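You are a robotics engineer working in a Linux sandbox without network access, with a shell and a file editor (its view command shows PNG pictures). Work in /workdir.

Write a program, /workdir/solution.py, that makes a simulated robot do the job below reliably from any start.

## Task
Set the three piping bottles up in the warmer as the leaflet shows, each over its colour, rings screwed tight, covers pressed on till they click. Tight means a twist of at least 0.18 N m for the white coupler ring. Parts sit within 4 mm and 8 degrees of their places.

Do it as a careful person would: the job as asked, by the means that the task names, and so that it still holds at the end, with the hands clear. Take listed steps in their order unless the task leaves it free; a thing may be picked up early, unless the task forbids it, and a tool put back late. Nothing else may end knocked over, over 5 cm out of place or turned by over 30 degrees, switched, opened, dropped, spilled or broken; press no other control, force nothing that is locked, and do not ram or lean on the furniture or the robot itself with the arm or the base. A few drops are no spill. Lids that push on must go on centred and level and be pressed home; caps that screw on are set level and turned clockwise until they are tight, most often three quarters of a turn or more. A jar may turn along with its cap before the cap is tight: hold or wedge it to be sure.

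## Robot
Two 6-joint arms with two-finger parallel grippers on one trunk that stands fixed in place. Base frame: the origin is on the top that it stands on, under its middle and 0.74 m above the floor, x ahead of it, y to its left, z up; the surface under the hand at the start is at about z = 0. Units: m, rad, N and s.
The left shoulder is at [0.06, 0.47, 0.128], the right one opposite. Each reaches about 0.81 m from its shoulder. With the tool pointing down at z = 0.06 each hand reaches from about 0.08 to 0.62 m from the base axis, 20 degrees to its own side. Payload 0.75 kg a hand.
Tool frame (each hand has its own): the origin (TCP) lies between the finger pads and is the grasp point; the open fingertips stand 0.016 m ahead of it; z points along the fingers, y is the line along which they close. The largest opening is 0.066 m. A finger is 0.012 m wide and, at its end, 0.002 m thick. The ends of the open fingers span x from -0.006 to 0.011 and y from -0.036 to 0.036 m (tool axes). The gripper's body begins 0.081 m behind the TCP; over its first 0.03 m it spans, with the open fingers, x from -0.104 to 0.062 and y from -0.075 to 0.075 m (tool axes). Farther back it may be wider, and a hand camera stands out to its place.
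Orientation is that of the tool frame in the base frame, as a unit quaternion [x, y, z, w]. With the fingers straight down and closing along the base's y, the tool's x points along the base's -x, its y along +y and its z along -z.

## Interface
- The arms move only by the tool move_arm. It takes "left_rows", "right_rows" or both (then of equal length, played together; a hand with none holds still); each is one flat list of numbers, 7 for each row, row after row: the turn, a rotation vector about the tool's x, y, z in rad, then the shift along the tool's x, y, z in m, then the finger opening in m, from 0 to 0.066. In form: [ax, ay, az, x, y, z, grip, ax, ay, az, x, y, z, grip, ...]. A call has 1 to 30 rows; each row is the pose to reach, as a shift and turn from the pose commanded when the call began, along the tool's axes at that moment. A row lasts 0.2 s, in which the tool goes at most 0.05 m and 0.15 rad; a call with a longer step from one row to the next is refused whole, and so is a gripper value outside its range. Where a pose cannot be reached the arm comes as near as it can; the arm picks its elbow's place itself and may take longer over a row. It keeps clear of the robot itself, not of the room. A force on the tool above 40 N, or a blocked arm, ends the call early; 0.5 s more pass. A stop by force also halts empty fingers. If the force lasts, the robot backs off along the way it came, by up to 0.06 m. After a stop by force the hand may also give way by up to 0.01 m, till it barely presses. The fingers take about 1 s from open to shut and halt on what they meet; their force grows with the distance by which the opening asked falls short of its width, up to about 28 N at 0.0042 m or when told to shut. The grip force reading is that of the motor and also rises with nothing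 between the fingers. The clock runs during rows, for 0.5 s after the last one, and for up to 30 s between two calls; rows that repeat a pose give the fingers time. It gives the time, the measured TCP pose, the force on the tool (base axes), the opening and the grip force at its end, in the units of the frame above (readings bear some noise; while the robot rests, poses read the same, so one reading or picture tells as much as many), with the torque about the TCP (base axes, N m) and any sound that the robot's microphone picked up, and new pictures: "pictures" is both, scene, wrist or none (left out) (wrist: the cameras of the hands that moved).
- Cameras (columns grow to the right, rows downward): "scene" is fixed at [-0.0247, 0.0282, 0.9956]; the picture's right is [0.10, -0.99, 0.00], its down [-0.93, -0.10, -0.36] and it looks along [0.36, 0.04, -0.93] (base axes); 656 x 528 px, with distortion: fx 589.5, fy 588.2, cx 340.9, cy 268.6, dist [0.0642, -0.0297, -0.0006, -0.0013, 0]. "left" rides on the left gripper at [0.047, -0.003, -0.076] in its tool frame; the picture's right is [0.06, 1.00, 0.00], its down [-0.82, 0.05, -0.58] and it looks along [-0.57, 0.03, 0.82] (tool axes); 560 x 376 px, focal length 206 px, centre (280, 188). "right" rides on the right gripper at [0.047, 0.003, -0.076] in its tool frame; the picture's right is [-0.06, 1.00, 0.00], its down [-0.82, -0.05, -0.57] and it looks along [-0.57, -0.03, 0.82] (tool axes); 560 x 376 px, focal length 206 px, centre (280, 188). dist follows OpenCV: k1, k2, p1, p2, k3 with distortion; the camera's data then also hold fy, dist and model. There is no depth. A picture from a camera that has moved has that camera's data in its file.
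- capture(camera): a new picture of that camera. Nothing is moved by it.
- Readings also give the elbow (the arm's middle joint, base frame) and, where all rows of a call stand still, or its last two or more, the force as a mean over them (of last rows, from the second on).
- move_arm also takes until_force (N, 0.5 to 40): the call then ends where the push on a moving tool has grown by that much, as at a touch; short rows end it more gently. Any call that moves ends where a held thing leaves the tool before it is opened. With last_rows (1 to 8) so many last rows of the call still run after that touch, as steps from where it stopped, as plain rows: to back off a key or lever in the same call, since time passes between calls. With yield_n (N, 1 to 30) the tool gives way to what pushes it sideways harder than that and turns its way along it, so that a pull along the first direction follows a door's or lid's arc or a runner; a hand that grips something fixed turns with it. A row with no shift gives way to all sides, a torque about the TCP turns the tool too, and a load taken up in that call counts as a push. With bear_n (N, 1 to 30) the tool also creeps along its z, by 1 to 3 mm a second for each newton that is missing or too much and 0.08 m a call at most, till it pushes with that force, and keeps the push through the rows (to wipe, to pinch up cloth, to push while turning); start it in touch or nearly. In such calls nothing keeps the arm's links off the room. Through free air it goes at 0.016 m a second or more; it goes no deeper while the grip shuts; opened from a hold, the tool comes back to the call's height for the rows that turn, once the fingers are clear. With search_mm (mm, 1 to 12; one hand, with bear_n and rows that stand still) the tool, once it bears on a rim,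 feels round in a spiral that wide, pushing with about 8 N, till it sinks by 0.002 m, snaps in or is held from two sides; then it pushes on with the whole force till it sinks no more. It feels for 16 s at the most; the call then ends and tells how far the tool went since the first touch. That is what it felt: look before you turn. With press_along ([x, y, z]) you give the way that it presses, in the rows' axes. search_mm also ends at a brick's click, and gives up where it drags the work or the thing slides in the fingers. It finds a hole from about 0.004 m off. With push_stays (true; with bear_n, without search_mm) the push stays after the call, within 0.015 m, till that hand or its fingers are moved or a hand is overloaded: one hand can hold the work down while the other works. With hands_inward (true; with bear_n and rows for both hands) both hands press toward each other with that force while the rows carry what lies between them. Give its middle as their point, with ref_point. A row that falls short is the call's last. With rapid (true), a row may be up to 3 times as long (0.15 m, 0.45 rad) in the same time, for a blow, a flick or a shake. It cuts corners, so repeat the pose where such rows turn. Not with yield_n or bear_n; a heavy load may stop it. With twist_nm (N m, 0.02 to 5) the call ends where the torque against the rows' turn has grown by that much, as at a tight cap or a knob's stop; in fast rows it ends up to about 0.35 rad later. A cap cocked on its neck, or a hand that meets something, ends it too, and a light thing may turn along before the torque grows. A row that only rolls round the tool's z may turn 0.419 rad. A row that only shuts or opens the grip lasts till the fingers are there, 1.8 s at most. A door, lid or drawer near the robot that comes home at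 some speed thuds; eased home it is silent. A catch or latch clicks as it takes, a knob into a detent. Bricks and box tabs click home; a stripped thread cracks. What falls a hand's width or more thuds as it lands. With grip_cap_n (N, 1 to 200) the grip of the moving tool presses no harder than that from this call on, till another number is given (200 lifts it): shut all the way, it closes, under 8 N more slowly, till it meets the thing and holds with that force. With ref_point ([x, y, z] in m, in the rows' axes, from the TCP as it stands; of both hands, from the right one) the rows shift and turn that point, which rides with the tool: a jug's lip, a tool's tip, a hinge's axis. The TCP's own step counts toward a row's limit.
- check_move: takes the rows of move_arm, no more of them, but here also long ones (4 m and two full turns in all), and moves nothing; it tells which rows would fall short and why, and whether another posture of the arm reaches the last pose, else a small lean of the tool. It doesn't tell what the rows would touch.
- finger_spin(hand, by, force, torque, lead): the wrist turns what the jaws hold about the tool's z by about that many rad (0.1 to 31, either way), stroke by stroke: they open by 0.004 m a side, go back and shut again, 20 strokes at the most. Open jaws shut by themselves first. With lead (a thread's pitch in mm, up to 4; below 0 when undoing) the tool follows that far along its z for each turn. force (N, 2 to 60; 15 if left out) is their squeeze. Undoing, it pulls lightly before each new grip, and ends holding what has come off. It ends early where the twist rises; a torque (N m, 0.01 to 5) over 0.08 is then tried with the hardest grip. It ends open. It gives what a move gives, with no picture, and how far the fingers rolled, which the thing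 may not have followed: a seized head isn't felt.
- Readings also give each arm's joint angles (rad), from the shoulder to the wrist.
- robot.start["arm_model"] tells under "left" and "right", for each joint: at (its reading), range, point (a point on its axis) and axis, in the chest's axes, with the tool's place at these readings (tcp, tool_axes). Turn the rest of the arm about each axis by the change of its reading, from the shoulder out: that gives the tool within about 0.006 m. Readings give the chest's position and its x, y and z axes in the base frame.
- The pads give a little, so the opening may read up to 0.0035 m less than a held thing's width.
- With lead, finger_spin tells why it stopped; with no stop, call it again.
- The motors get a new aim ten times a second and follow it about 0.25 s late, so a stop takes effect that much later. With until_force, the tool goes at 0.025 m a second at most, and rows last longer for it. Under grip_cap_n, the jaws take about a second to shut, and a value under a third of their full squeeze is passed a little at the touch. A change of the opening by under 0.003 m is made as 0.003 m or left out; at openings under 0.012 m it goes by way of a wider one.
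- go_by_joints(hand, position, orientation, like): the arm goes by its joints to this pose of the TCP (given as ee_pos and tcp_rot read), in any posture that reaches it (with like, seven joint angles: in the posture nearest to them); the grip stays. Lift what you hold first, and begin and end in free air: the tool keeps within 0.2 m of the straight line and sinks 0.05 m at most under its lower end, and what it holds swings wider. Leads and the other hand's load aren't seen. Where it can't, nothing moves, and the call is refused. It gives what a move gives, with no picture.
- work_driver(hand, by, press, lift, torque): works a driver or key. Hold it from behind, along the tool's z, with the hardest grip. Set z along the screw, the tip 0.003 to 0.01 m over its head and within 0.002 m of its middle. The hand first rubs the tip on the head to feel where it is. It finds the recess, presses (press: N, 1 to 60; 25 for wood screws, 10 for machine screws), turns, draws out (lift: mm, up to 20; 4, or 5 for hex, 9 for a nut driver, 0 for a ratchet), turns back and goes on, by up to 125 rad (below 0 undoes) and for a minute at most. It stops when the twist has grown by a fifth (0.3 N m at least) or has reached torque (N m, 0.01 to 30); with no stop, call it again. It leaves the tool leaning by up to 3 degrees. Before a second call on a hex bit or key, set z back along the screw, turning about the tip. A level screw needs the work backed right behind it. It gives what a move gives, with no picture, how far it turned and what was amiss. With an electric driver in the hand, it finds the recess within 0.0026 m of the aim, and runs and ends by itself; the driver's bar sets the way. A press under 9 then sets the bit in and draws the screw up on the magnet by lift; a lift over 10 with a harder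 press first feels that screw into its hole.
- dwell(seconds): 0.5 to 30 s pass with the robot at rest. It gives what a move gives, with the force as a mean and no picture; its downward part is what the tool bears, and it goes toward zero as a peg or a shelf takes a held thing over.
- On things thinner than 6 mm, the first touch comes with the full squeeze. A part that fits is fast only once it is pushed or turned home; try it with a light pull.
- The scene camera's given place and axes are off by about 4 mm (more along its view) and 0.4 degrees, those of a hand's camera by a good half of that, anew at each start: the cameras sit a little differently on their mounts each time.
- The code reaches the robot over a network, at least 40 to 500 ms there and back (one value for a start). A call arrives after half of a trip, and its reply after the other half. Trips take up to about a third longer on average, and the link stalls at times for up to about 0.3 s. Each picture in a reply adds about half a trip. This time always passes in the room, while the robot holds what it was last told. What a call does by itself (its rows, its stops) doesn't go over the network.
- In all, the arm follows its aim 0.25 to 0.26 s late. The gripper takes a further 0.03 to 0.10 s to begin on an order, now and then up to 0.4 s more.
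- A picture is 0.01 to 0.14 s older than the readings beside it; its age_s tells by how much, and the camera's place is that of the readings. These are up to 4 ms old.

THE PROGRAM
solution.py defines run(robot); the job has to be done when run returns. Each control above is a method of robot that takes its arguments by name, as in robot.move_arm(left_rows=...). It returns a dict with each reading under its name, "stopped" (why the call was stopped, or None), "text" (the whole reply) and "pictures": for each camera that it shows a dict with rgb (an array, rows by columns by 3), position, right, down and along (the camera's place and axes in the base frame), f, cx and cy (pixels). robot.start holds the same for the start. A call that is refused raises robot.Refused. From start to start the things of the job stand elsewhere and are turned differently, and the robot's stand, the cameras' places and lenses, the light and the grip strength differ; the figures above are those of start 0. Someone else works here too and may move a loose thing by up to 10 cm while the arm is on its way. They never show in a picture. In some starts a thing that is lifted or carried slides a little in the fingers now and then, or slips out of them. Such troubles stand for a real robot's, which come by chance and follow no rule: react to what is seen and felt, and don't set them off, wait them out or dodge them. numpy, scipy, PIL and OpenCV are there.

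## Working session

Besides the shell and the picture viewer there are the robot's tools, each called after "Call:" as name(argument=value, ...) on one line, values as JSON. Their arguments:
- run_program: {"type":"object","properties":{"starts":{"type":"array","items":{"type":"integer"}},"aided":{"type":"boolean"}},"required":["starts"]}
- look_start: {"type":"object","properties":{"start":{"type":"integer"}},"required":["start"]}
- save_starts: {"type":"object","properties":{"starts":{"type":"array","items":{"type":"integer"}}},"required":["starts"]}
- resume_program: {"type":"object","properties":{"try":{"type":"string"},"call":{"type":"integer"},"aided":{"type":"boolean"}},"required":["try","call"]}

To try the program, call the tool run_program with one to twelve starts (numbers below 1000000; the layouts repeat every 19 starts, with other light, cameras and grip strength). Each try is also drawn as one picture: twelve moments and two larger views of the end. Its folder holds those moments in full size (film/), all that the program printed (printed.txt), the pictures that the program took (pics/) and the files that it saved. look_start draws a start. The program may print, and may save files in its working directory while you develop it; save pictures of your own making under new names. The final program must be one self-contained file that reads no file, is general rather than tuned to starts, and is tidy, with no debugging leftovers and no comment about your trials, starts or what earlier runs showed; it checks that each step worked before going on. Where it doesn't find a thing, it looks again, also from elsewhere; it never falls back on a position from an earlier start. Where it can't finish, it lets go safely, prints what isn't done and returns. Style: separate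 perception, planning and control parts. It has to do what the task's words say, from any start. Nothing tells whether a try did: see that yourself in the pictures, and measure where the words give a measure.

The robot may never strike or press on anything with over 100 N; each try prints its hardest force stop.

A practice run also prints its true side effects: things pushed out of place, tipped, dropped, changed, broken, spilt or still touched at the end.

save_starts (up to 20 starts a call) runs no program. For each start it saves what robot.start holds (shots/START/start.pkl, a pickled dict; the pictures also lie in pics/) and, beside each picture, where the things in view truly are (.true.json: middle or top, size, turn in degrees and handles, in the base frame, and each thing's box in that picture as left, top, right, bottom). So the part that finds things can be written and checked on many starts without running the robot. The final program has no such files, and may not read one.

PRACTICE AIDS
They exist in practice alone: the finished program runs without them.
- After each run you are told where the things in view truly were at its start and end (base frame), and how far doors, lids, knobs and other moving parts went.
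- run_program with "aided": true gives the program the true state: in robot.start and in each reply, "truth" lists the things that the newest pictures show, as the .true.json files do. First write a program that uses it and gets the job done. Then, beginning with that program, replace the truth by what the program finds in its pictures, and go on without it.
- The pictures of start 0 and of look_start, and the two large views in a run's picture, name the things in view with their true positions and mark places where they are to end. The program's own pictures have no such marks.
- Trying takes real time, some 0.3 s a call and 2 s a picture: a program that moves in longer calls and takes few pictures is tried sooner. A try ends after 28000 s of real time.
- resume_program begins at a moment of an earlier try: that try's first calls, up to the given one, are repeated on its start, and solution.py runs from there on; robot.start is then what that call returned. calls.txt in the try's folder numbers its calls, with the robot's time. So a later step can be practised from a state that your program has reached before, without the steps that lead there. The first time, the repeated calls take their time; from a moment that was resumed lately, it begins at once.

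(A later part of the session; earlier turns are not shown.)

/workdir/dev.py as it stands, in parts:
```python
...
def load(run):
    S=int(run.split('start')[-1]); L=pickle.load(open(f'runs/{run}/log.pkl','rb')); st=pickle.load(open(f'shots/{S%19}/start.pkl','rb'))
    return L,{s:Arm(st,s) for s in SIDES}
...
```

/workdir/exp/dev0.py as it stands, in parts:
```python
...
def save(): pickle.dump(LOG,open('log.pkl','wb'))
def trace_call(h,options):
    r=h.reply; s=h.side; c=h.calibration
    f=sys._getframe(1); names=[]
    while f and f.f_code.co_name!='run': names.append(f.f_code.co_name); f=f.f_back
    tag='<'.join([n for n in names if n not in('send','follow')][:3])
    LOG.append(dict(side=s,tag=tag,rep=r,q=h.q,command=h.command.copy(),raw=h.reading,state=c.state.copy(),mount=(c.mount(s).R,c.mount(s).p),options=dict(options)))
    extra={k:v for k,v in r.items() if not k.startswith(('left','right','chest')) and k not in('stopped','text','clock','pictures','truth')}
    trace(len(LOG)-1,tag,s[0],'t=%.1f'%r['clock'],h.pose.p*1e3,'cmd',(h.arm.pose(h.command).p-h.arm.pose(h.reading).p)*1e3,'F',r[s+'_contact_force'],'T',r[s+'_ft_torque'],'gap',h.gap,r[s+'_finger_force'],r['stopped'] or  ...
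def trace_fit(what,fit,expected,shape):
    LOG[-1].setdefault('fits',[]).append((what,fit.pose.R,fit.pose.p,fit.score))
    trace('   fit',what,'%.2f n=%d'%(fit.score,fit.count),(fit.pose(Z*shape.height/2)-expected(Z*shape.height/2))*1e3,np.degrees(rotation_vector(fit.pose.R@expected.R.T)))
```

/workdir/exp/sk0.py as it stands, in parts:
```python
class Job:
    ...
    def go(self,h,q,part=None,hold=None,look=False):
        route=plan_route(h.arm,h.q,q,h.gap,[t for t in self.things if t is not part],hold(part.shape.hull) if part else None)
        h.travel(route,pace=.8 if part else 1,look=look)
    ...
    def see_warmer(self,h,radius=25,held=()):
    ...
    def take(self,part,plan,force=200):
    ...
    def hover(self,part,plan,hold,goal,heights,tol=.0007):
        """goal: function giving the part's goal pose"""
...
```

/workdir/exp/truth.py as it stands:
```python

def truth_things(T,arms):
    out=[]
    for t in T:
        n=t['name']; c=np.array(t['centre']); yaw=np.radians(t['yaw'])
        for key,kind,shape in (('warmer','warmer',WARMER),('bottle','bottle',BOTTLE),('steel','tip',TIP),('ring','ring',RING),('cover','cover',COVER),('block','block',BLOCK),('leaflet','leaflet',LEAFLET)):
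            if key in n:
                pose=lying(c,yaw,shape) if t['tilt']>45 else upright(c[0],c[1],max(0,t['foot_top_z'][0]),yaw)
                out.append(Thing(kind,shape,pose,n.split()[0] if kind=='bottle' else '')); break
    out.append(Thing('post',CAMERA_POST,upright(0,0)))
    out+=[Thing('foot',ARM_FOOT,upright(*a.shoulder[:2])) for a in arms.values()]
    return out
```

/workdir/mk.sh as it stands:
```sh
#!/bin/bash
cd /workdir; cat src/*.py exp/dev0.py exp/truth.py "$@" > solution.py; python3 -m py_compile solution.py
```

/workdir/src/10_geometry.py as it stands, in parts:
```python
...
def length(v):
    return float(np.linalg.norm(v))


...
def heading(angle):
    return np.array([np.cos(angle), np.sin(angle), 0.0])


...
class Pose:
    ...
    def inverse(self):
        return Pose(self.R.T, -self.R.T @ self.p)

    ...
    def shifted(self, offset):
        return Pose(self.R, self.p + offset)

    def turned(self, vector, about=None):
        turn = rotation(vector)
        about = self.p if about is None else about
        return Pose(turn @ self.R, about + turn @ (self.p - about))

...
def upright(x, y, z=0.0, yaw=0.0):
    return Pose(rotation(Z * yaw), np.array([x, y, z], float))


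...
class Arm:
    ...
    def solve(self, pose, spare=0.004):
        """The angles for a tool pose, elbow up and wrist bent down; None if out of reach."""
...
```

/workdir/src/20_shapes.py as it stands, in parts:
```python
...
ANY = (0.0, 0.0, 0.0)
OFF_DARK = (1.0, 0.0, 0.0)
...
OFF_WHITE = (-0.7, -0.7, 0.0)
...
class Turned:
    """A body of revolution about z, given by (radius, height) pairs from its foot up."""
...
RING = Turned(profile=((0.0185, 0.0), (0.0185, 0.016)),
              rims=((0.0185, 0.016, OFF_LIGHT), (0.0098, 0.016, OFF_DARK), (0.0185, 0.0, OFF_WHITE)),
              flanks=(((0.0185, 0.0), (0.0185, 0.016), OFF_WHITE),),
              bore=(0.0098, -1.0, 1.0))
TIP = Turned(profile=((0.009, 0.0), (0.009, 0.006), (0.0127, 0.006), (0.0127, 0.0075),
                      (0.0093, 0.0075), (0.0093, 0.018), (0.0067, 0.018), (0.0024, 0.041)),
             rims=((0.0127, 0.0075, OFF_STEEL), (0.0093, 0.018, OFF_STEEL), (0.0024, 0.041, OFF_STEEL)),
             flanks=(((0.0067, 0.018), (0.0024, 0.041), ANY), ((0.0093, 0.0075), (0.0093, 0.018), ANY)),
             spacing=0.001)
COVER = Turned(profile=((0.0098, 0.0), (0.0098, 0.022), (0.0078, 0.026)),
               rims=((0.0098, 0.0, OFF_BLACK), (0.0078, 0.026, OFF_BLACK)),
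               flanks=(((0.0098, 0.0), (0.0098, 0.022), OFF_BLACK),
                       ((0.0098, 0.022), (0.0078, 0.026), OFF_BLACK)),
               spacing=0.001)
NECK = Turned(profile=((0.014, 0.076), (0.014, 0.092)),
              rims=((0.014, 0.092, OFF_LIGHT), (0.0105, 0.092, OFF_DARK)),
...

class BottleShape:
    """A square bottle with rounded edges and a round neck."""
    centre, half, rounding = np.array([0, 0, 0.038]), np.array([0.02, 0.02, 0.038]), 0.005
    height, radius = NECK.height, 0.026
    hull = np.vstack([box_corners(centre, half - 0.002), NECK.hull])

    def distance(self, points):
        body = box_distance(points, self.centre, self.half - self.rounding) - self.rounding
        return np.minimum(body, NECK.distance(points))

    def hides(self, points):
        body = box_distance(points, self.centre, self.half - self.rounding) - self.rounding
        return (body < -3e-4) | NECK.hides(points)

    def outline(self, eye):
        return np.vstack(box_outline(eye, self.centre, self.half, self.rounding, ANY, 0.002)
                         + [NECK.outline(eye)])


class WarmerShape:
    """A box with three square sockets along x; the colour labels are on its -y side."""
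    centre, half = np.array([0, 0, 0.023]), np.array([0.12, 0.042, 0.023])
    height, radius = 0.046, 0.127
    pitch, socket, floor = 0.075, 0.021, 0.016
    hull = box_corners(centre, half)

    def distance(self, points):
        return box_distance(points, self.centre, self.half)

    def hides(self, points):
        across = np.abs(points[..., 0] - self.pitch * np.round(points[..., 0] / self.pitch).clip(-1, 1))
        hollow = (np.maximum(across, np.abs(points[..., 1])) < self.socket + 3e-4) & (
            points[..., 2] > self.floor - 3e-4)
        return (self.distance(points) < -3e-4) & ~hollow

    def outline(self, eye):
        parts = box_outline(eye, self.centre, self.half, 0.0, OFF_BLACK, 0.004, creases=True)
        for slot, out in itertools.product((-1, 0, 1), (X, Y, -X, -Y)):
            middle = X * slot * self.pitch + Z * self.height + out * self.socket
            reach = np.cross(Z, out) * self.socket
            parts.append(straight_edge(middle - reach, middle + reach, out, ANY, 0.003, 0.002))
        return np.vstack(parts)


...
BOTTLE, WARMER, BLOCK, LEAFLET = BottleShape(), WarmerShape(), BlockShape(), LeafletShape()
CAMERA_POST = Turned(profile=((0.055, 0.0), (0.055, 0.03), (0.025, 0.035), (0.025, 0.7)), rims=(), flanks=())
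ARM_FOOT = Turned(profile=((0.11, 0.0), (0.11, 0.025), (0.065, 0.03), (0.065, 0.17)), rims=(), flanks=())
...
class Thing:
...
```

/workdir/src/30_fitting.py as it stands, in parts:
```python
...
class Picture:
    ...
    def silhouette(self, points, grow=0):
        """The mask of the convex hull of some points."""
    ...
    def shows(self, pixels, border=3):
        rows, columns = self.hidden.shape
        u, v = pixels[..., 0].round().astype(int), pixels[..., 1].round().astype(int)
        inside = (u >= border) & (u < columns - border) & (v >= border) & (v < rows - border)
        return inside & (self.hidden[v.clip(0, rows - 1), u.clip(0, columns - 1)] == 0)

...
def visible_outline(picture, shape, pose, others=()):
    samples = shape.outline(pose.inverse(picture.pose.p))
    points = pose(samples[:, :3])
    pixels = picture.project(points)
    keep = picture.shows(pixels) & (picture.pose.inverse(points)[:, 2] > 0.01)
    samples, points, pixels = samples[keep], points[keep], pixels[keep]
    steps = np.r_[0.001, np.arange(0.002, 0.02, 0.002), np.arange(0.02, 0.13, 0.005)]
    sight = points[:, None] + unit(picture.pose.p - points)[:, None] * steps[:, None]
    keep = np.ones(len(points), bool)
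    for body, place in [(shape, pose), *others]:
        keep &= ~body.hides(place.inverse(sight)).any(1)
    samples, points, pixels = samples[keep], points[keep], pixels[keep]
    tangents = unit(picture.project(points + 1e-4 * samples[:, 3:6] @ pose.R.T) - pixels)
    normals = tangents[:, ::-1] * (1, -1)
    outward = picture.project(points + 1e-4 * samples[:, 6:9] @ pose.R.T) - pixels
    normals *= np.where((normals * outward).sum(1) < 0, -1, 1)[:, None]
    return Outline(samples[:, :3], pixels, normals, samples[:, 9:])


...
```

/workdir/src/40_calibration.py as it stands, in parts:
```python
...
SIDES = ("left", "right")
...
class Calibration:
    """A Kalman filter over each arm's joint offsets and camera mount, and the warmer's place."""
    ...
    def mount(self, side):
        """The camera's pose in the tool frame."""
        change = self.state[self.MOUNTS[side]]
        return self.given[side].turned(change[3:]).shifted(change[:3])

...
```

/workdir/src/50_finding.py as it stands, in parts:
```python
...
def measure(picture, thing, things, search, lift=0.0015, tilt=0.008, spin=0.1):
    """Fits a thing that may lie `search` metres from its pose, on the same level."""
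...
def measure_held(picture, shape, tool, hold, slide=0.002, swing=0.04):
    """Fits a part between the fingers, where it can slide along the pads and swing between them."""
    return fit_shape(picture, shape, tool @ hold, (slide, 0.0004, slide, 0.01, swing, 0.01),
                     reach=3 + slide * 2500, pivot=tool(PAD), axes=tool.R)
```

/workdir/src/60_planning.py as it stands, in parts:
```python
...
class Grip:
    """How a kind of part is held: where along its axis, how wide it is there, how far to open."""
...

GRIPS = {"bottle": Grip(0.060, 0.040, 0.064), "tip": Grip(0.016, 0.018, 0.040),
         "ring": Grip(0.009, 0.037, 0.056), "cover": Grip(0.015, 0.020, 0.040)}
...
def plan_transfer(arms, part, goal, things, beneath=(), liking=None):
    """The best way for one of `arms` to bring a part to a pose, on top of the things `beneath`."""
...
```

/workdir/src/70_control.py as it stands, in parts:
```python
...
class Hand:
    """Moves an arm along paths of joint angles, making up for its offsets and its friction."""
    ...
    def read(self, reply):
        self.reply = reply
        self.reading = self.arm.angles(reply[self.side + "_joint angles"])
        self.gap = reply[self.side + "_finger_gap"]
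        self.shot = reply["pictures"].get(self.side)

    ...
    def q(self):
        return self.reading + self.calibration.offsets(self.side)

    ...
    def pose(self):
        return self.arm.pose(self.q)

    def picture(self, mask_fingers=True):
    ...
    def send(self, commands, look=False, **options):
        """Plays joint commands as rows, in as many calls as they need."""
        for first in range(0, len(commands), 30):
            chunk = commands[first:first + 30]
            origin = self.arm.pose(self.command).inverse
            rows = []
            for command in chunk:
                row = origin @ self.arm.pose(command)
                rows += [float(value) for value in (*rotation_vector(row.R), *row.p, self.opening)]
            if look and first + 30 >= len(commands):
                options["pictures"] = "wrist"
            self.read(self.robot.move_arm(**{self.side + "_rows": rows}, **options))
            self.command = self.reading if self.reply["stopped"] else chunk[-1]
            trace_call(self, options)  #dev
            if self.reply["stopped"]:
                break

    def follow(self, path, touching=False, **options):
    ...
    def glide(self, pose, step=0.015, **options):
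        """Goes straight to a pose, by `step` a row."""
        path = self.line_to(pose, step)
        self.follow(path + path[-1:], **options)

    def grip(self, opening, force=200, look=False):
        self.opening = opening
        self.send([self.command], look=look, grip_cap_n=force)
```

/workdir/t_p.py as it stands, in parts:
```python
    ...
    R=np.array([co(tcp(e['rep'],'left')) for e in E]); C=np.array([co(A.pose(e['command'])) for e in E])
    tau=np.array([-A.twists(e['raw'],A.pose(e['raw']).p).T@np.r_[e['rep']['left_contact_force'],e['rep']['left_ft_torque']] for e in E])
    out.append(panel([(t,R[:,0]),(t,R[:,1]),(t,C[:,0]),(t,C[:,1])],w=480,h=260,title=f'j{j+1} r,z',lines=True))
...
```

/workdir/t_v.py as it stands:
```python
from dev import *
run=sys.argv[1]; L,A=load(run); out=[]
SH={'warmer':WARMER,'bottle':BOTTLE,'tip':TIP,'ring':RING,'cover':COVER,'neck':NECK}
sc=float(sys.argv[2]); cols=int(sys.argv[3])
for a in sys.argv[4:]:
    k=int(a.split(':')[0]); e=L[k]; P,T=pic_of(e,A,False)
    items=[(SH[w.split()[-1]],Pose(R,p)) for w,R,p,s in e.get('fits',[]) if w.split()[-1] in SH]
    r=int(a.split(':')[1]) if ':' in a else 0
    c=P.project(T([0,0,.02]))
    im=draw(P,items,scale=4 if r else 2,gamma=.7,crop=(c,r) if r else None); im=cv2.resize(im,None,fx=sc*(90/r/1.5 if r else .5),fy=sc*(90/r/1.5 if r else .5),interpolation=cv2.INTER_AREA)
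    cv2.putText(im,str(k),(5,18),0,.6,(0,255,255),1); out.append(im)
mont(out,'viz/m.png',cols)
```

View /workdir/viz/m.png

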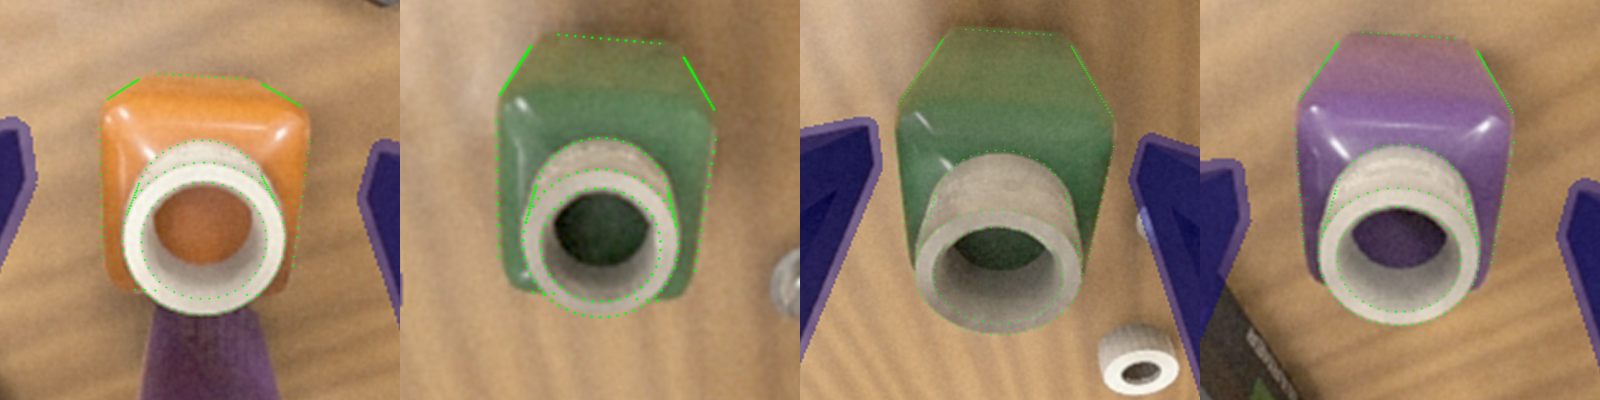

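```bash
cd /workdir; python3 - <<'E'
s=open('src/20_shapes.py').read()
a=s.index('NECK = Turned('); b=s.index('class BottleShape')
s=s[:a]+'''NECK = Turned(profile=((0.0129, 0.073), (0.0129, 0.092)),
              rims=((0.0129, 0.092, OFF_WHITE), (0.0098, 0.092, OFF_DARK),
                    (0.0129, 0.073, ANY), (0.0098, 0.073, ANY)),
              flanks=(((0.0129, 0.075), (0.0129, 0.092), ANY),),
              bore=(0.0098, 0.0, 1.0))


'''+s[b:]
s=s.replace("np.array([0, 0, 0.038]), np.array([0.02, 0.02, 0.038]), 0.005","np.array([0, 0, 0.0365]), np.array([0.02, 0.02, 0.0365]), 0.005")
s=s.replace("0.075, 0.021, 0.016","0.075, 0.021, 0.014")
open('src/20_shapes.py','w').write(s)
s=open('src/30_fitting.py').read()
s=s.replace('''    keep = picture.shows(pixels) & (picture.pose.inverse(points)[:, 2] > 0.01)
''','''    keep = np.zeros(len(points), bool)
    keep[np.unique((pixels / 1.4).round() @ (1, 1e4), return_index=True)[1]] = True
    keep &= picture.shows(pixels) & (picture.pose.inverse(points)[:, 2] > 0.01)
''')
s=s.replace("np.arange(0.02, 0.13, 0.005)]","np.arange(0.02, 0.17, 0.005)]")
open('src/30_fitting.py','w').write(s)
s=open('src/60_planning.py').read()
s=s.replace("Grip(0.060, 0.040","Grip(0.058, 0.040")
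open('src/60_planning.py','w').write(s)
s=open('src/70_control.py').read()
s=s.replace("            self.read(self.robot.move_arm(","            self.previous = self.command, self.reading, chunk  #dev\n            self.read(self.robot.move_arm(")
open('src/70_control.py','w').write(s)
s=open('exp/dev0.py').read()
s=s.replace("options=dict(options))","options=dict(options),previous=getattr(h,'previous',None))")
open('exp/dev0.py','w').write(s)
s=open('exp/sk0.py').read()
s+='''
    def store(J):
        pickle.dump((J.cal.state,J.cal.spread,[(t.kind,t.colour,t.pose.R,t.pose.p) for t in J.things],{s:(x.command,x.opening) for s,x in J.hands.items()},{s:(g.R,g.p) for s,g in J.cal.given.items()}),open('job.pkl','wb'))
def restore(robot,run):
    S=int(run.split('start')[-1]); st=pickle.load(open(f'/workdir/shots/{S}/start.pkl','rb'))
    state,spread,things,hands,given=pickle.load(open(f'/workdir/runs/{run}/job.pkl','rb'))
    J=Job.__new__(Job); J.robot=robot; J.cal=Calibration(st); J.cal.state,J.cal.spread=state,spread
    J.cal.given={s:Pose(*g) for s,g in given.items()}
    J.hands={s:Hand(robot,s,J.cal) for s in SIDES}
    for s,h in J.hands.items(): h.command,h.opening=hands[s]
    SH=dict(warmer=WARMER,bottle=BOTTLE,tip=TIP,ring=RING,cover=COVER,block=BLOCK,leaflet=LEAFLET,post=CAMERA_POST,foot=ARM_FOOT)
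    J.things=[Thing(k,SH[k],Pose(R,p),c) for k,c,R,p in things]; J.warmer=[t for t in J.things if t.kind=='warmer'][0]
    W=J.cal.warmer
    J.stacks=[sorted([t for t in J.things if t.kind in GRIPS and length((t.pose.p-W(X*(k-1)*.075))[:2])<.01],key=lambda t:list(GRIPS).index(t.kind)) for k in range(3)]
    return J
'''
open('exp/sk0.py','w').write(s)
E
tail -2 runs/010_start4/calls.txt
cat > exp/e8.py <<'E'

def run(robot):
  try:
    J=restore(robot,'010_start4'); h=J.hands['left']; A={'left':h.arm}
    for k in range(3): J.stacks[k][0].pose=J.stacks[k][0].pose.shifted(-Z*.002)
    tips=[t for t in J.things if t.kind=='tip']
    for k,t in enumerate(tips):
        b=J.stacks[k][0]; goal=lambda: upright(*b.pose.p[:2],.100)
        plan=plan_transfer(A,t,goal(),J.things,J.stacks[k])
        hold=J.take(t,plan); J.go(h,plan.give.above,t,hold,look=True)
        T=J.see_warmer(h,8,[(t.shape,h.pose@hold)]); P=h.picture(); P.pose=T@J.cal.mount('left'); P.hidden|=P.silhouette((T@hold)(TIP.hull),2)
        f=measure(P,b,J.things,.003); trace_fit('bottle',f,b.pose,BOTTLE); b.pose=upright(*f.pose.p[:2],.014,f.pose.yaw)
        T=J.hover(t,plan,hold,goal,(.011,))
        off=[0,.0015,.003][k]*heading(1.0); P=h.pose.shifted(off)
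        for dz in (.012,.005):
            h.glide(P.shifted(-Z*dz),step=.004,look=True,touching=True); T=J.see_warmer(h,8,[(t.shape,h.pose@hold)]); P=h.pose
            f=measure_held(h.picture(),TIP,h.pose,hold); trace_fit('held tip',f,h.pose@hold,TIP)
            print('tip',((T@hold).p-goal().p)*1e3)
        h.grip(.034,look=True); t.pose=goal(); h.glide(h.pose.shifted(Z*.05),look=True); T=J.see_warmer(h,8); P=h.picture(); P.pose=T@J.cal.mount('left')
        f=measure(P,t,J.things,.004,lift=.004,tilt=.03,spin=.001); trace_fit('tip',f,t.pose,TIP); J.stacks[k].append(t)
    J.store()
  finally: save()
E
./mk.sh exp/sk0.py exp/e8.py
```

```text
49 120.8 s move_arm
50 123.0 s move_arm
```

Call:
resume_program(try="010_start4", call=50, aided=true)

```text
start 4: the program ran to its end; ended at 217 s after 41 calls; force stops 0; side effects: none; picture: runs/011_start4/film.png
truly, at the start (base frame, m): melt warmer middle [0.252, 0.228, 0.023], turned 178.0 degrees; orange piping bottle middle [0.506, 0.353, 0.046], turned -11.0 degrees; steel piping tip middle [0.235, 0.065, 0.021], turned -152.0 degrees; green piping bottle middle [0.263, 0.369, 0.046], turned 117.0 degrees; steel piping tip middle [0.31, 0.081, 0.021], turned 82.0 degrees; purple piping bottle middle [0.27, -0.016, 0.046], turned 44.0 degrees; steel piping tip middle [0.229, -0.145, 0.021], turned -150.0 degrees; white coupler ring middle [0.469, 0.112, 0.008], turned -61.0 degrees; black tip cover middle [0.47, -0.176, 0.01], turned -7.0 degrees; white coupler ring middle [0.37, -0.026, 0.008], turned 117.0 degrees; black tip cover middle [0.163, -0.276, 0.01], turned 100.0 degrees; white coupler ring middle [0.089, -0.04, 0.008], turned 17.0 degrees; black tip cover middle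 [0.173, 0.018, 0.01], turned 16.0 degrees; nozzle block middle [0.36, -0.16, 0.007], turned -90.0 degrees; leaflet middle [0.653, 0.177, 0.133], turned -90.0 degrees
truly, at the end (base frame, m): melt warmer middle [0.253, 0.228, 0.023], turned 178.0 degrees; orange piping bottle middle [0.328, 0.224, 0.06], turned 88.0 degrees; steel piping tip middle [0.329, 0.224, 0.12], turned -135.0 degrees; green piping bottle middle [0.254, 0.229, 0.06], turned 178.0 degrees; steel piping tip middle [0.253, 0.228, 0.12], turned 86.0 degrees; purple piping bottle middle [0.178, 0.232, 0.06], turned 88.0 degrees; steel piping tip middle [0.178, 0.232, 0.12], turned -134.0 degrees; white coupler ring middle [0.469, 0.112, 0.008], turned -61.0 degrees; black tip cover middle [0.47, -0.176, 0.01], turned -7.0 degrees; white coupler ring middle [0.37, -0.026, 0.008], turned 117.0 degrees; black tip cover middle [0.163, -0.276, 0.01], turned 100.0 degrees; white coupler ring middle [0.089, -0.04, 0.008], turned 17.0 degrees; black tip cover middle [0.173, 0.018, 0.01], turned 16.0 degrees
tip [ 0.6 -0.8  2.6]
tip [ 0.9 -1.   2.7]
tip [ 0.7 -1.8  2.8]
tip [ 0.9 -2.3  2.8]
tip [ 0.3 -1.4  1.8]
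tip [ 0.7 -3.6  2.3]
```

```bash
cd /workdir; cat runs/011_start4/log.txt | grep -v 'fit warmer' | cut -c1-170 | sed -n '1,32p;64,100p'; python3 t_v.py 011_start4 .8 4 2:70 4:70 5:70 7:70 9:70 12:70 31:70 37:70
```

```text
0 travel<go<take l t=127.1 [235.3  64.3  80.7] cmd [-3.   1.  -7.2] F [1.0, -0.4, 1.9] T [0.15, 0.11, 0.0] gap 0.0405 0.1  
   fit tip 0.55 n=140 [ 0.6 -2.4  1.8] [-0.   0.2  0. ]
   err [  0.7  -2.6 -52.9]
1 glide<take l t=129.2 [236.6  60.1  49.5] cmd [-3.5  3.4 -7.2] F [1.1, -0.7, 3.0] T [0.11, 0.11, -0.02] gap 0.0405 0.1  
   fit tip 0.63 n=147 [ 0.2 -0.4  0.4] [-0.4 -0.3  0. ]
   err [ -0.3   1.2 -21.3]
2 glide<take l t=131.1 [234.9  62.9  23.5] cmd [-1.6  0.7 -2.7] F [0.5, -0.4, 2.1] T [0.13, 0.07, 0.03] gap 0.0405 0.1  
   fit tip 0.69 n=164 [-0.7  0.3 -0.6] [-0.2 -0.1 -0. ]
   err [ 0.6 -1.3  4.1]
3 grip<take l t=132.8 [235.2  63.2  23.1] cmd [-1.9  0.4 -2.3] F [-1.5, 1.4, 3.9] T [0.01, 0.06, 0.03] gap 0.0239 23.8  
4 glide<take l t=135.1 [234.9  64.   72. ] cmd [-0.4 -3.6 13.7] F [1.4, -1.2, -2.0] T [-0.11, -0.13, -0.04] gap 0.0239 23.0  
   fit held tip 0.63 n=131 [ 0.3 -0.6  0.9] [-0.5 -0.8  0. ]
   hold vs plan [-2.2  0.  -5.1] [-1.7 -1.2 90. ]
5 travel<go l t=137.7 [328.7 226.3 181.1] cmd [-2.3  0.2  1.9] F [4.7, -3.7, 0.1] T [-0.09, -0.15, -0.01] gap 0.0239 22.9  
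   fit bottle 0.82 n=194 [ 0.9 -1.   0. ] [0.7 0.2 0.1]
   hover 0.011 [ -1.8  -1.2 -49.1] [1.  1.5 0. ]
6 glide<hover l t=140.2 [325.2 225.5 131.7] cmd [-0.1 -1.4 -6.2] F [0.0, -0.1, 2.1] T [0.18, 0.09, -0.04] gap 0.0239 22.7  
   hover 0.011 [ 2.5 -0.8  0.1] [ 0.4 -0.5  0. ]
7 glide<hover l t=141.9 [326.5 223.7 130.2] cmd [ 2.4 -1.6 -0.5] F [-3.3, 3.1, -0.5] T [-0.04, -0.01, -0.02] gap 0.0239 22.6  
   hover 0.011 [0.9 0.8 1.7] [ 0.  -0.6  0. ]
8 glide<hover l t=143.6 [327.  225.1 131.1] cmd [-1.5 -0.1  2.9] F [3.9, -4.0, 0.3] T [0.04, 0.08, -0.01] gap 0.0239 23.0  
   hover 0.011 [ 0.6 -0.5  0.7] [-0.2 -0.3 -0. ]
9 glide<hover l t=145.3 [326.9 225.2 131.2] cmd [-1.1 -0.1  2.7] F [4.0, -3.9, 0.4] T [0.0, 0.1, 0.01] gap 0.0239 23.2  
   hover 0.011 [ 0.9 -0.6  0.8] [-0.2 -0.1 -0. ]
10 glide l t=147.3 [327.4 224.  123.1] cmd [ -2.4   1.8 -10.5] F [1.1, -0.9, 14.2] T [-0.11, 0.16, 0.02] gap 0.0239 23.0  
   fit held tip 0.52 n=127 [-0.1  0.2  0.5] [-0.6 -0.9  0. ]
11 glide l t=149.3 [328.  223.5 123.5] cmd [ -2.1   1.5 -12. ] F [-0.8, 0.6, 16.6] T [0.04, 0.29, -0.03] gap 0.0239 22.7  
   fit held tip 0.53 n=131 [-0.   0.2  0.3] [-0.6 -0.9  0. ]
12 grip l t=151.8 [328.6 224.2 123.5] cmd [ -2.7   0.9 -12. ] F [0.5, 0.0, 0.2] T [0.0, -0.07, 0.0] gap 0.0339 0.0  
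13 glide l t=154.1 [328.3 223.8 174.2] cmd [-0.  -0.9  6.1] F [-0.3, -0.6, -2.2] T [-0.09, -0.11, -0.01] gap 0.0339 0.0  
   fit tip 0.37 n=143 [-2.9  1.8  0.8] [-0.7 -1.4 -0. ]
14 travel<go<take l t=157.9 [307.9  79.2  79.9] cmd [-0.6  1.5 -6.8] F [0.9, -0.5, 2.3] T [0.12, 0.07, 0.03] gap 0.0399 0.2  
28 glide<take l t=189.8 [ 231.4 -147.5   45.4] cmd [-2.4  4.4 -6.3] F [-1.3, 0.0, 1.6] T [0.18, -0.02, 0.0] gap 0.0399 0.1  
   fit tip 0.76 n=170 [0.  1.4 1.5] [-0.2 -0.1 -0. ]
   err [ -3.7   3.1 -16.4]
29 glide<take l t=191.6 [ 228.9 -143.5   27.2] cmd [-4.3 -1.6  6.8] F [0.2, -5.6, 0.6] T [0.21, 0.02, -0.01] gap 0.0399 0.0  
   fit tip 0.69 n=168 [0.6 0.1 0.4] [-0.3  0.1 -0. ]
   err [-0.6 -0.8  2.3]
30 grip<take l t=193.3 [ 228.  -143.6   25.3] cmd [-1.8 -0.5  6.9] F [1.4, -5.5, 2.4] T [0.15, -0.02, -0.02] gap 0.0238 22.9  
31 glide<take l t=195.5 [ 225.5 -142.2   65.6] cmd [ 1.1 -3.4 25.1] F [0.2, -0.7, -4.6] T [-0.18, -0.03, -0.02] gap 0.0238 23.1  
   fit held tip 0.62 n=130 [ 0.3 -1.2  1.2] [-1.7 -0.3  0. ]
   hold vs plan [-3.3 -0.  -2.3] [29.2 -2.4 69.2]
32 travel<go l t=199.2 [175.4 234.6 183.5] cmd [ 1.5 -0.1 -2.5] F [1.6, -2.9, 2.3] T [0.03, 0.07, -0.05] gap 0.0238 23.3  
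   fit bottle 0.82 n=212 [ 1.9  0.3 -0.5] [ 0.2 -0.  -1.8]
   hover 0.011 [  0.7   1.  -50.2] [ 3.8  1.5 -0. ]
33 glide<hover l t=201.8 [176.1 236.4 133.1] cmd [ 0.4 -0.6 -5.1] F [0.3, 0.1, 3.1] T [0.16, 0.09, 0.02] gap 0.0238 23.0  
   hover 0.011 [ 0.4 -2.2  0.4] [ 0.4  0.2 -0. ]
34 glide<hover l t=203.5 [175.7 234.7 129.6] cmd [ 0.9 -2.4  3.3] F [-0.9, 2.2, -1.5] T [-0.09, -0.03, -0.01] gap 0.0238 23.0  
   hover 0.011 [ 1.1 -1.2  4.1] [-0.4 -0.2  0. ]
35 glide<hover l t=205.3 [177.2 234.7 134.9] cmd [ 0.7 -2.   4.4] F [-0.1, -1.2, -3.4] T [-0.12, -0.11, -0.03] gap 0.0238 23.0  
   hover 0.011 [-0.2 -0.9 -1.2] [ 0.4 -0.1 -0. ]
36 glide<hover l t=207.0 [177.2 234.7 132. ] cmd [ 0.1 -3.1  1.3] F [-1.1, 3.0, -0.8] T [0.04, 0.08, 0.03] gap 0.0238 22.7  
   hover 0.011 [-0.4 -0.8  1.1] [-0.2 -0.3  0. ]
37 glide l t=209.4 [177.2 232.8 124.4] cmd [  1.3   6.4 -10. ] F [-4.7, 0.6, 14.9] T [0.22, 0.18, -0.01] gap 0.0239 22.7  
   fit held tip 0.65 n=131 [-0.1  0.2  0.2] [-0.7 -0.3  0. ]
38 glide l t=211.3 [177.8 230.9 124.6] cmd [  2.1   5.3 -11. ] F [-5.2, 3.8, 15.6] T [0.25, 0.25, -0.01] gap 0.0239 22.9  
   fit held tip 0.65 n=131 [0.  0.1 0. ] [-0.8 -0.5  0. ]
39 grip l t=213.9 [178.  230.4 124.9] cmd [  1.9   5.8 -11.2] F [0.6, -0.4, 0.5] T [0.11, 0.1, 0.02] gap 0.0339 0.0  
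40 glide l t=216.2 [180.6 231.4 178.4] cmd [ 0.4 -0.2  2.3] F [0.1, -0.4, -3.4] T [-0.17, -0.16, -0.02] gap 0.0339 0.0  
   fit tip 0.41 n=160 [-1.4  0.6  0.9] [-2.2 -1.2 -0. ]
```

View /workdir/viz/m.png

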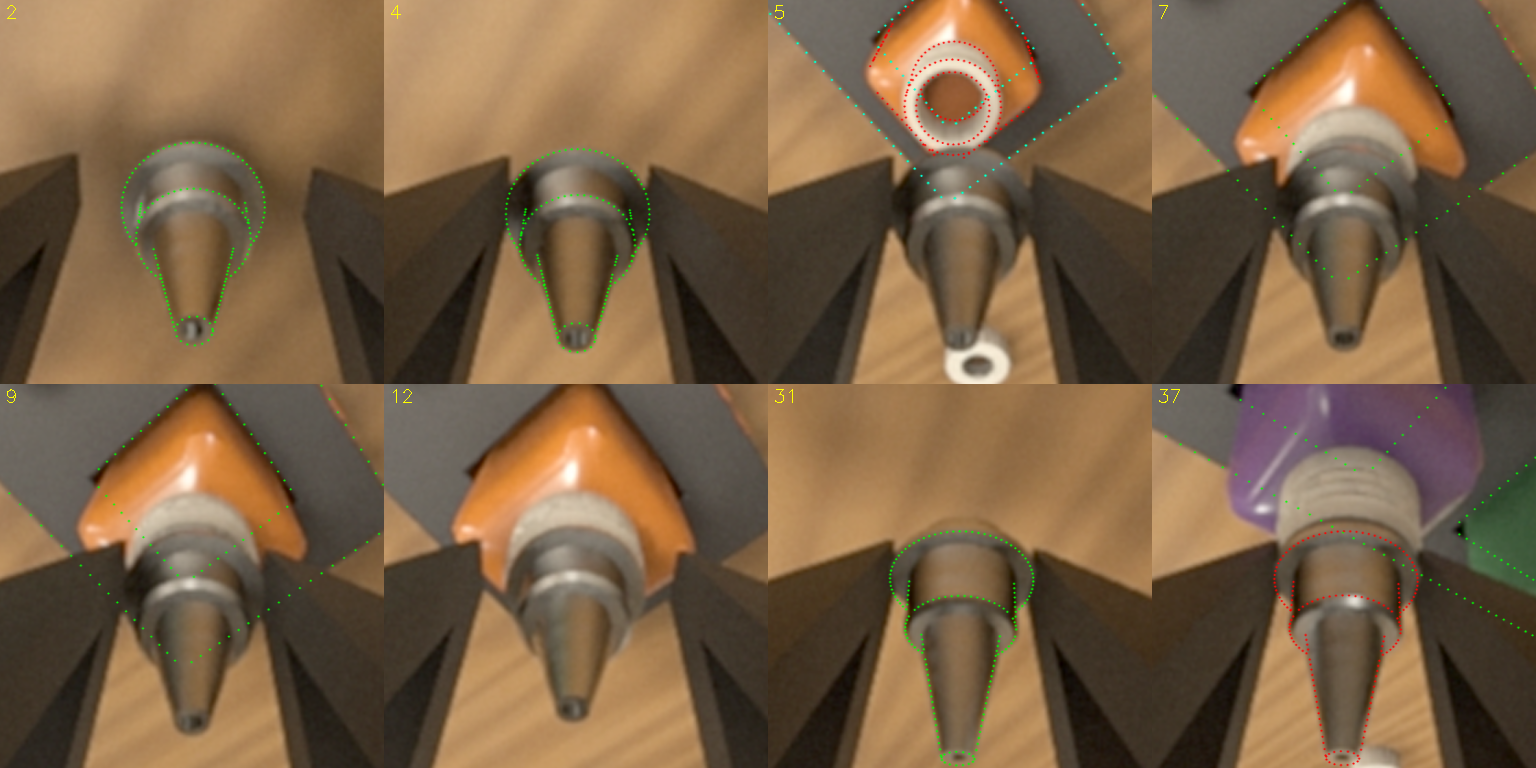

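```bash
cd /workdir; tail -1 runs/011_start4/calls.txt
cat > exp/e9.py <<'E'

def run(robot):
  try:
    J=restore(robot,'011_start4'); h=J.hands['left']; A={'left':h.arm}
    rings=[t for t in J.things if t.kind=='ring']
    for k,t in enumerate(rings[:2]):
        b=J.stacks[k][0]; goal=lambda: upright(*b.pose.p[:2],.0935)
        plan=plan_transfer(A,t,goal(),J.things,J.stacks[k],liking=lambda q:.3*(q[5]+2)**2)
        hold=J.take(t,plan); J.go(h,plan.give.above,t,hold,look=True)
        T=J.hover(t,plan,hold,goal,(.05,.026),tol=.001)
        def rep(n):
            T=J.see_warmer(h,8,[(t.shape,h.pose@hold)]); f=measure_held(h.picture(),RING,h.pose,hold); trace_fit('held ring',f,h.pose@hold,RING)
            print(n,((T@hold).p-goal().p)*1e3,h.reply['left_contact_force'],h.reply['left_ft_torque'],'q6 %.2f'%h.q[5],'lag6 %.0f'%((h.command-h.reading)[5]*1e3),h.reply['stopped'],h.reply['text'].split('clock')[0],h.reply['text'].split('chest axes')[1][50:]); return T
        h.glide(h.pose.shifted(-Z*.015),step=.004,look=True,touching=True); rep('d1')
        h.glide(h.pose.shifted(-Z*.014),step=.003,look=True,touching=True,until_force=6); T=rep('d2')
        if k==0:
            for i in range(2):
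                r=robot.finger_spin(hand='left',by=9.,lead=2.,torque=.25); h.read(r); h.command=h.reading; h.opening=h.gap; trace_call(h,{}); rep('spin')
        else:
            c=(h.pose@hold).p; P=h.pose
            for i in range(8):
                path=[h.arm.solve(P.turned(-Z*.125*(4*i+j+1),c).shifted(-Z*(.003+.0002*i))) for j in range(4)]
                if any(q is None for q in path): break
                h.follow(path,touching=True,look=True,twist_nm=.25); rep('turn')
                if h.reply['stopped']: break
        h.grip(.052,look=True); t.pose=goal(); h.glide(h.pose.shifted(Z*.05),look=True); T=J.see_warmer(h,8); P=h.picture(); P.pose=T@J.cal.mount('left')
        f=measure(P,t,J.things,.004,lift=.004,tilt=.03,spin=.001); trace_fit('ring',f,t.pose,RING); J.stacks[k].append(t)
    J.store()
  finally: save()
E
./mk.sh exp/sk0.py exp/e9.py
```

```text
91 216.2 s move_arm
```

Call:
resume_program(try="011_start4", call=91, aided=true)

```text
start 4: the program ran to its end; ended at 366 s after 40 calls; force stops 0; side effects: none; picture: runs/012_start4/film.png
truly, at the start (base frame, m): melt warmer middle [0.252, 0.228, 0.023], turned 178.0 degrees; orange piping bottle middle [0.506, 0.353, 0.046], turned -11.0 degrees; steel piping tip middle [0.235, 0.065, 0.021], turned -152.0 degrees; green piping bottle middle [0.263, 0.369, 0.046], turned 117.0 degrees; steel piping tip middle [0.31, 0.081, 0.021], turned 82.0 degrees; purple piping bottle middle [0.27, -0.016, 0.046], turned 44.0 degrees; steel piping tip middle [0.229, -0.145, 0.021], turned -150.0 degrees; white coupler ring middle [0.469, 0.112, 0.008], turned -61.0 degrees; black tip cover middle [0.47, -0.176, 0.01], turned -7.0 degrees; white coupler ring middle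 [0.37, -0.026, 0.008], turned 117.0 degrees; black tip cover middle [0.163, -0.276, 0.01], turned 100.0 degrees; white coupler ring middle [0.089, -0.04, 0.008], turned 17.0 degrees; black tip cover middle [0.173, 0.018, 0.01], turned 16.0 degrees; nozzle block middle [0.36, -0.16, 0.007], turned -90.0 degrees; leaflet middle [0.653, 0.177, 0.133], turned -90.0 degrees
truly, at the end (base frame, m): melt warmer middle [0.253, 0.228, 0.023], turned 178.0 degrees; orange piping bottle middle [0.327, 0.225, 0.06], turned 86.0 degrees; green piping bottle middle [0.253, 0.228, 0.06], turned 178.0 degrees; steel piping tip middle [0.252, 0.228, 0.12], turned 87.0 degrees; purple piping bottle middle [0.178, 0.232, 0.06], turned 88.0 degrees; steel piping tip middle [0.178, 0.232, 0.12], turned -134.0 degrees; white coupler ring middle [0.327, 0.225, 0.102], turned 63.0 degrees; black tip cover middle [0.47, -0.176, 0.01], turned -7.0 degrees; white coupler ring middle [0.253, 0.228, 0.107], turned -18.0 degrees; black tip cover middle [0.163, -0.276, 0.01], turned 100.0 degrees; white coupler ring middle [0.089, -0.04, 0.008], turned 17.0 degrees; black tip cover middle [0.173, 0.018, 0.01], turned 16.0 degrees; leaflet middle [0.653, 0.177, 0.133], turned -90.0 degrees; nozzle block middle [0.36, -0.16, 0.007], turned -90.0 degrees
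d1 [-0.3  0.2 12.5] [1.0, 0.0, 3.2] [0.13, 0.08, 0.01] q6 -1.52 lag6 0 None  0]]
d2 [-1.3  2.3  6.7] [-2.4, 1.9, -1.7] [-0.19, -0.27, -0.05] q6 -1.52 lag6 0 stopped in row 5 (left hand): the force on the tool changed by as much as was asked; the commanded pose now lies on the row's line, as far along as the tool got  0]]
stopped in row 5 (left hand): the force on the tool changed by as much as was asked; the commanded pose now lies on the row's line, as far along as the tool got
spin [-0.2  0.8  6.2] [-0.2, 0.4, -0.2] [0.11, 0.02, -0.02] q6 1.23 lag6 0 None  0]]
fingers rolled: 9.006
strokes: 4
spin [-1.1 -0.7  4.9] [-1.6, 0.3, -0.7] [-0.01, -0.1, 0.0] q6 1.87 lag6 0 the twist at the wrist rose to the torque asked for  0]]
fingers rolled: 3.875
strokes: 3
stopped: the twist at the wrist rose to the torque asked for
d1 [ 1.1 -0.3 12.1] [0.8, 0.2, 4.9] [0.13, 0.12, 0.04] q6 -1.66 lag6 6 None  0]]
d2 [ 1.3  0.1 11.8] [-0.5, 2.2, -0.4] [-0.09, -0.09, -0.05] q6 -1.65 lag6 0 stopped in row 3 (left hand): the force on the tool changed by as much as was asked; the commanded pose now lies on the row's line, as far along as the tool got  0]]
stopped in row 3 (left hand): the force on the tool changed by as much as was asked; the commanded pose now lies on the row's line, as far along as the tool got
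turn [1.5 0.2 8. ] [2.2, -4.2, 0.1] [0.17, 0.04, 0.02] q6 -1.14 lag6 9 None  0]]
turn [ 0.1 -1.   7. ] [1.8, -5.3, -1.4] [0.07, 0.08, 0.05] q6 -0.56 lag6 17 None  0]]
turn [-0.1 -1.   6.9] [1.8, -5.9, -1.0] [-0.09, -0.01, 0.05] q6 0.10 lag6 17 None  0]]
turn [ 0.4 -1.6  6. ] [-4.7, 2.0, -0.3] [-0.03, -0.15, 0.03] q6 0.74 lag6 16 None  0]]
turn [ 0.1 -1.4  6. ] [-4.2, 2.6, -0.8] [0.03, -0.08, 0.06] q6 1.30 lag6 22 None  0]]
turn [-0.2 -2.1  5.1] [-5.3, 4.1, 1.4] [-0.18, 0.06, 0.13] q6 1.80 lag6 15 None  0]]
turn [ 0.1 -2.   5.9] [-5.5, 5.1, 2.9] [-0.19, 0.03, 0.08] q6 2.24 lag6 15 None  0]]
turn [ 0.3 -1.6  6. ] [-4.3, 3.9, 0.4] [-0.23, 0.0, 0.1] q6 2.66 lag6 16 None  0]]
```

```bash
cd /workdir; cat runs/012_start4/printed.txt | cut -c1-330; grep -v 'fit warmer' runs/012_start4/log.txt | cut -c1-170 | head -40
```

```text
d1 [-0.3  0.2 12.5] [1.0, 0.0, 3.2] [0.13, 0.08, 0.01] q6 -1.52 lag6 0 None  0]]
d2 [-1.3  2.3  6.7] [-2.4, 1.9, -1.7] [-0.19, -0.27, -0.05] q6 -1.52 lag6 0 stopped in row 5 (left hand): the force on the tool changed by as much as was asked; the commanded pose now lies on the row's line, as far along as the tool got  0]]
stopped in row 5 (left hand): the force on the tool changed by as much as was asked; the commanded pose now lies on the row's line, as far along as the tool got
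spin [-0.2  0.8  6.2] [-0.2, 0.4, -0.2] [0.11, 0.02, -0.02] q6 1.23 lag6 0 None  0]]
fingers rolled: 9.006
strokes: 4
spin [-1.1 -0.7  4.9] [-1.6, 0.3, -0.7] [-0.01, -0.1, 0.0] q6 1.87 lag6 0 the twist at the wrist rose to the torque asked for  0]]
fingers rolled: 3.875
strokes: 3
stopped: the twist at the wrist rose to the torque asked for
d1 [ 1.1 -0.3 12.1] [0.8, 0.2, 4.9] [0.13, 0.12, 0.04] q6 -1.66 lag6 6 None  0]]
d2 [ 1.3  0.1 11.8] [-0.5, 2.2, -0.4] [-0.09, -0.09, -0.05] q6 -1.65 lag6 0 stopped in row 3 (left hand): the force on the tool changed by as much as was asked; the commanded pose now lies on the row's line, as far along as the tool got  0]]
stopped in row 3 (left hand): the force on the tool changed by as much as was asked; the commanded pose now lies on the row's line, as far along as the tool got
turn [1.5 0.2 8. ] [2.2, -4.2, 0.1] [0.17, 0.04, 0.02] q6 -1.14 lag6 9 None  0]]
turn [ 0.1 -1.   7. ] [1.8, -5.3, -1.4] [0.07, 0.08, 0.05] q6 -0.56 lag6 17 None  0]]
turn [-0.1 -1.   6.9] [1.8, -5.9, -1.0] [-0.09, -0.01, 0.05] q6 0.10 lag6 17 None  0]]
turn [ 0.4 -1.6  6. ] [-4.7, 2.0, -0.3] [-0.03, -0.15, 0.03] q6 0.74 lag6 16 None  0]]
turn [ 0.1 -1.4  6. ] [-4.2, 2.6, -0.8] [0.03, -0.08, 0.06] q6 1.30 lag6 22 None  0]]
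turn [-0.2 -2.1  5.1] [-5.3, 4.1, 1.4] [-0.18, 0.06, 0.13] q6 1.80 lag6 15 None  0]]
turn [ 0.1 -2.   5.9] [-5.5, 5.1, 2.9] [-0.19, 0.03, 0.08] q6 2.24 lag6 15 None  0]]
turn [ 0.3 -1.6  6. ] [-4.3, 3.9, 0.4] [-0.23, 0.0, 0.1] q6 2.66 lag6 16 None  0]]
0 travel<go<take l t=219.8 [467.9 112.3  72. ] cmd [ 2.3 -0.5 -2.1] F [-6.4, 6.3, -1.5] T [-0.05, -0.15, -0.01] gap 0.0559 0.1  
   fit ring 0.94 n=153 [-0.1 -1.9 -1.6] [ 0.3 -0.1 -0. ]
   err [  0.9  -3.2 -54.6]
1 glide<take l t=221.9 [468.5 107.3  39.4] cmd [-2.4  2.3 -8.8] F [1.6, -0.6, 2.9] T [0.05, 0.16, -0.04] gap 0.0559 0.1  
   fit ring 0.92 n=158 [0.5 0.4 1.2] [ 0.4 -0.  -0. ]
   err [  0.9   2.2 -20.8]
2 glide<take l t=223.8 [470.7 110.6  17.9] cmd [-1.6  2.9 -8.1] F [0.1, -0.3, 9.1] T [0.07, -0.06, 0.08] gap 0.0552 0.1  
   fit ring 0.89 n=164 [ 0.   0.4 -0.2] [ 0.4  0.  -0. ]
   err [-1.3 -0.7  0.5]
3 grip<take l t=225.7 [474.2 111.5  17.9] cmd [-3.8  1.1 -3. ] F [0.7, -0.3, 7.2] T [-0.03, -0.05, 0.04] gap 0.0357 23.3  
4 glide<take l t=227.9 [473.4 112.2  61.7] cmd [ 0.9 -3.2 20.2] F [1.5, -1.0, -3.8] T [-0.09, -0.17, 0.04] gap 0.0356 23.0  
   fit held ring 0.58 n=116 [ 0.1 -0.5  0.5] [-1. -0.  0.]
   hold vs plan [-1.3  0.1 -1. ] [ -0.3  -0.4 -30.1]
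5 travel<go l t=233.5 [327.9 224.7 168.4] cmd [-0.7 -0.8 -7.6] F [-0.1, -0.2, 2.2] T [0.14, 0.14, -0.01] gap 0.0356 22.8  
   hover 0.05 [-0.1 -0.4 -6.5] [-0.1  0.6 -0. ]
6 glide<hover l t=235.2 [327.3 224.8 158.8] cmd [ 0.5  0.6 -3.7] F [-0.6, -0.3, 1.9] T [0.18, 0.09, -0.01] gap 0.0356 22.7  
   hover 0.05 [ 0.5 -1.4  2.5] [-0.4 -0.  -0. ]
   hover 0.026 [  0.5  -1.4 -21.5] [-0.4 -0.   0. ]
7 glide<hover l t=237.3 [327.2 224.7 134.6] cmd [ 0.1  0.5 -4. ] F [0.4, -0.9, 2.9] T [0.18, 0.07, -0.03] gap 0.0356 22.6  
   hover 0.026 [ 0.6 -1.3  3.1] [ 0.1 -0.5 -0. ]
8 glide<hover l t=239.0 [326.8 224.3 137.1] cmd [ 1.4 -2.5  7.2] F [0.5, -0.7, -2.5] T [-0.05, -0.02, -0.01] gap 0.0356 23.0  
   hover 0.026 [ 1.  -0.7  0.6] [ 0.2 -0.  -0. ]
9 glide<hover l t=240.8 [328.2 223.7 138.9] cmd [ 0.2 -1.9 -3.3] F [-2.9, 3.1, -2.3] T [-0.16, -0.09, 0.0] gap 0.0356 23.0  
   hover 0.026 [ 0.   0.  -1.3] [0.4 0.3 0. ]
10 glide l t=243.1 [327.9 223.6 123.8] cmd [-1.4  0.7 -6.4] F [1.0, 0.0, 3.2] T [0.13, 0.08, 0.01] gap 0.0356 22.8  
   fit held ring 0.69 n=117 [ 0.  -0.  -0.1] [-0.3  0.2 -0. ]
11 glide l t=245.4 [327.2 225.2 118.3] cmd [0. 0. 0.] F [-2.4, 1.9, -1.7] T [-0.19, -0.27, -0.05] gap 0.0356 23.0 stopped in row 5 (left hand): the force on the tool chan
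   fit held ring 0.63 n=117 [ 0.   0.  -0.4] [ 0.  -0.2 -0. ]
12  l t=282.9 [328.2 224.6 116.8] cmd [0. 0. 0.] F [-0.2, 0.4, -0.2] T [0.11, 0.02, -0.02] gap 0.0658 0.0  {'fingers rolled': 9.006, 'strokes': 4}
   fit held ring 0.58 n=161 [-1.6 -0.9 -3.7] [-0.1 -0.1 -0.1]
13  l t=311.2 [327.7 223.6 116.1] cmd [0. 0. 0.] F [-1.6, 0.3, -0.7] T [-0.01, -0.1, 0.0] gap 0.0547 0.1 the twist at the wrist rose to the torque asked for {'fingers rol
   fit held ring 0.57 n=165 [-0.7  0.8 -3.9] [ 0.3  0.2 -0.1]
14 grip l t=313.7 [327.4 223.3 116.1] cmd [0.3 0.3 0. ] F [1.0, -1.0, -0.2] T [0.04, -0.03, -0.03] gap 0.0518 0.0  
15 glide l t=315.9 [327.1 223.6 165.8] cmd [ 1.2 -0.6  7.1] F [0.2, 0.1, -3.1] T [-0.12, -0.09, 0.04] gap 0.0518 0.0  
   fit ring 0.89 n=128 [-1.9  0.3 -0.9] [ 0.8 -1.6 -0. ]
16 travel<go<take l t=320.3 [364.4 -26.6  70.6] cmd [ 1.6  1.5 -6.1] F [0.4, -1.0, 1.3] T [0.11, 0.15, 0.0] gap 0.0559 0.1  
   fit ring 0.88 n=158 [ 0.3 -2.6 -0.4] [ 0.3  0.1 -0. ]
   err [  5.4  -1.  -52. ]
17 glide<take l t=322.4 [369.  -27.1  37.6] cmd [ 1.1  2.6 -6.5] F [0.7, -1.7, 3.2] T [0.19, 0.08, 0.01] gap 0.0559 0.0  
   fit ring 0.82 n=167 [0.6 0.4 0.6] [ 0.1 -0.  -0. ]
```

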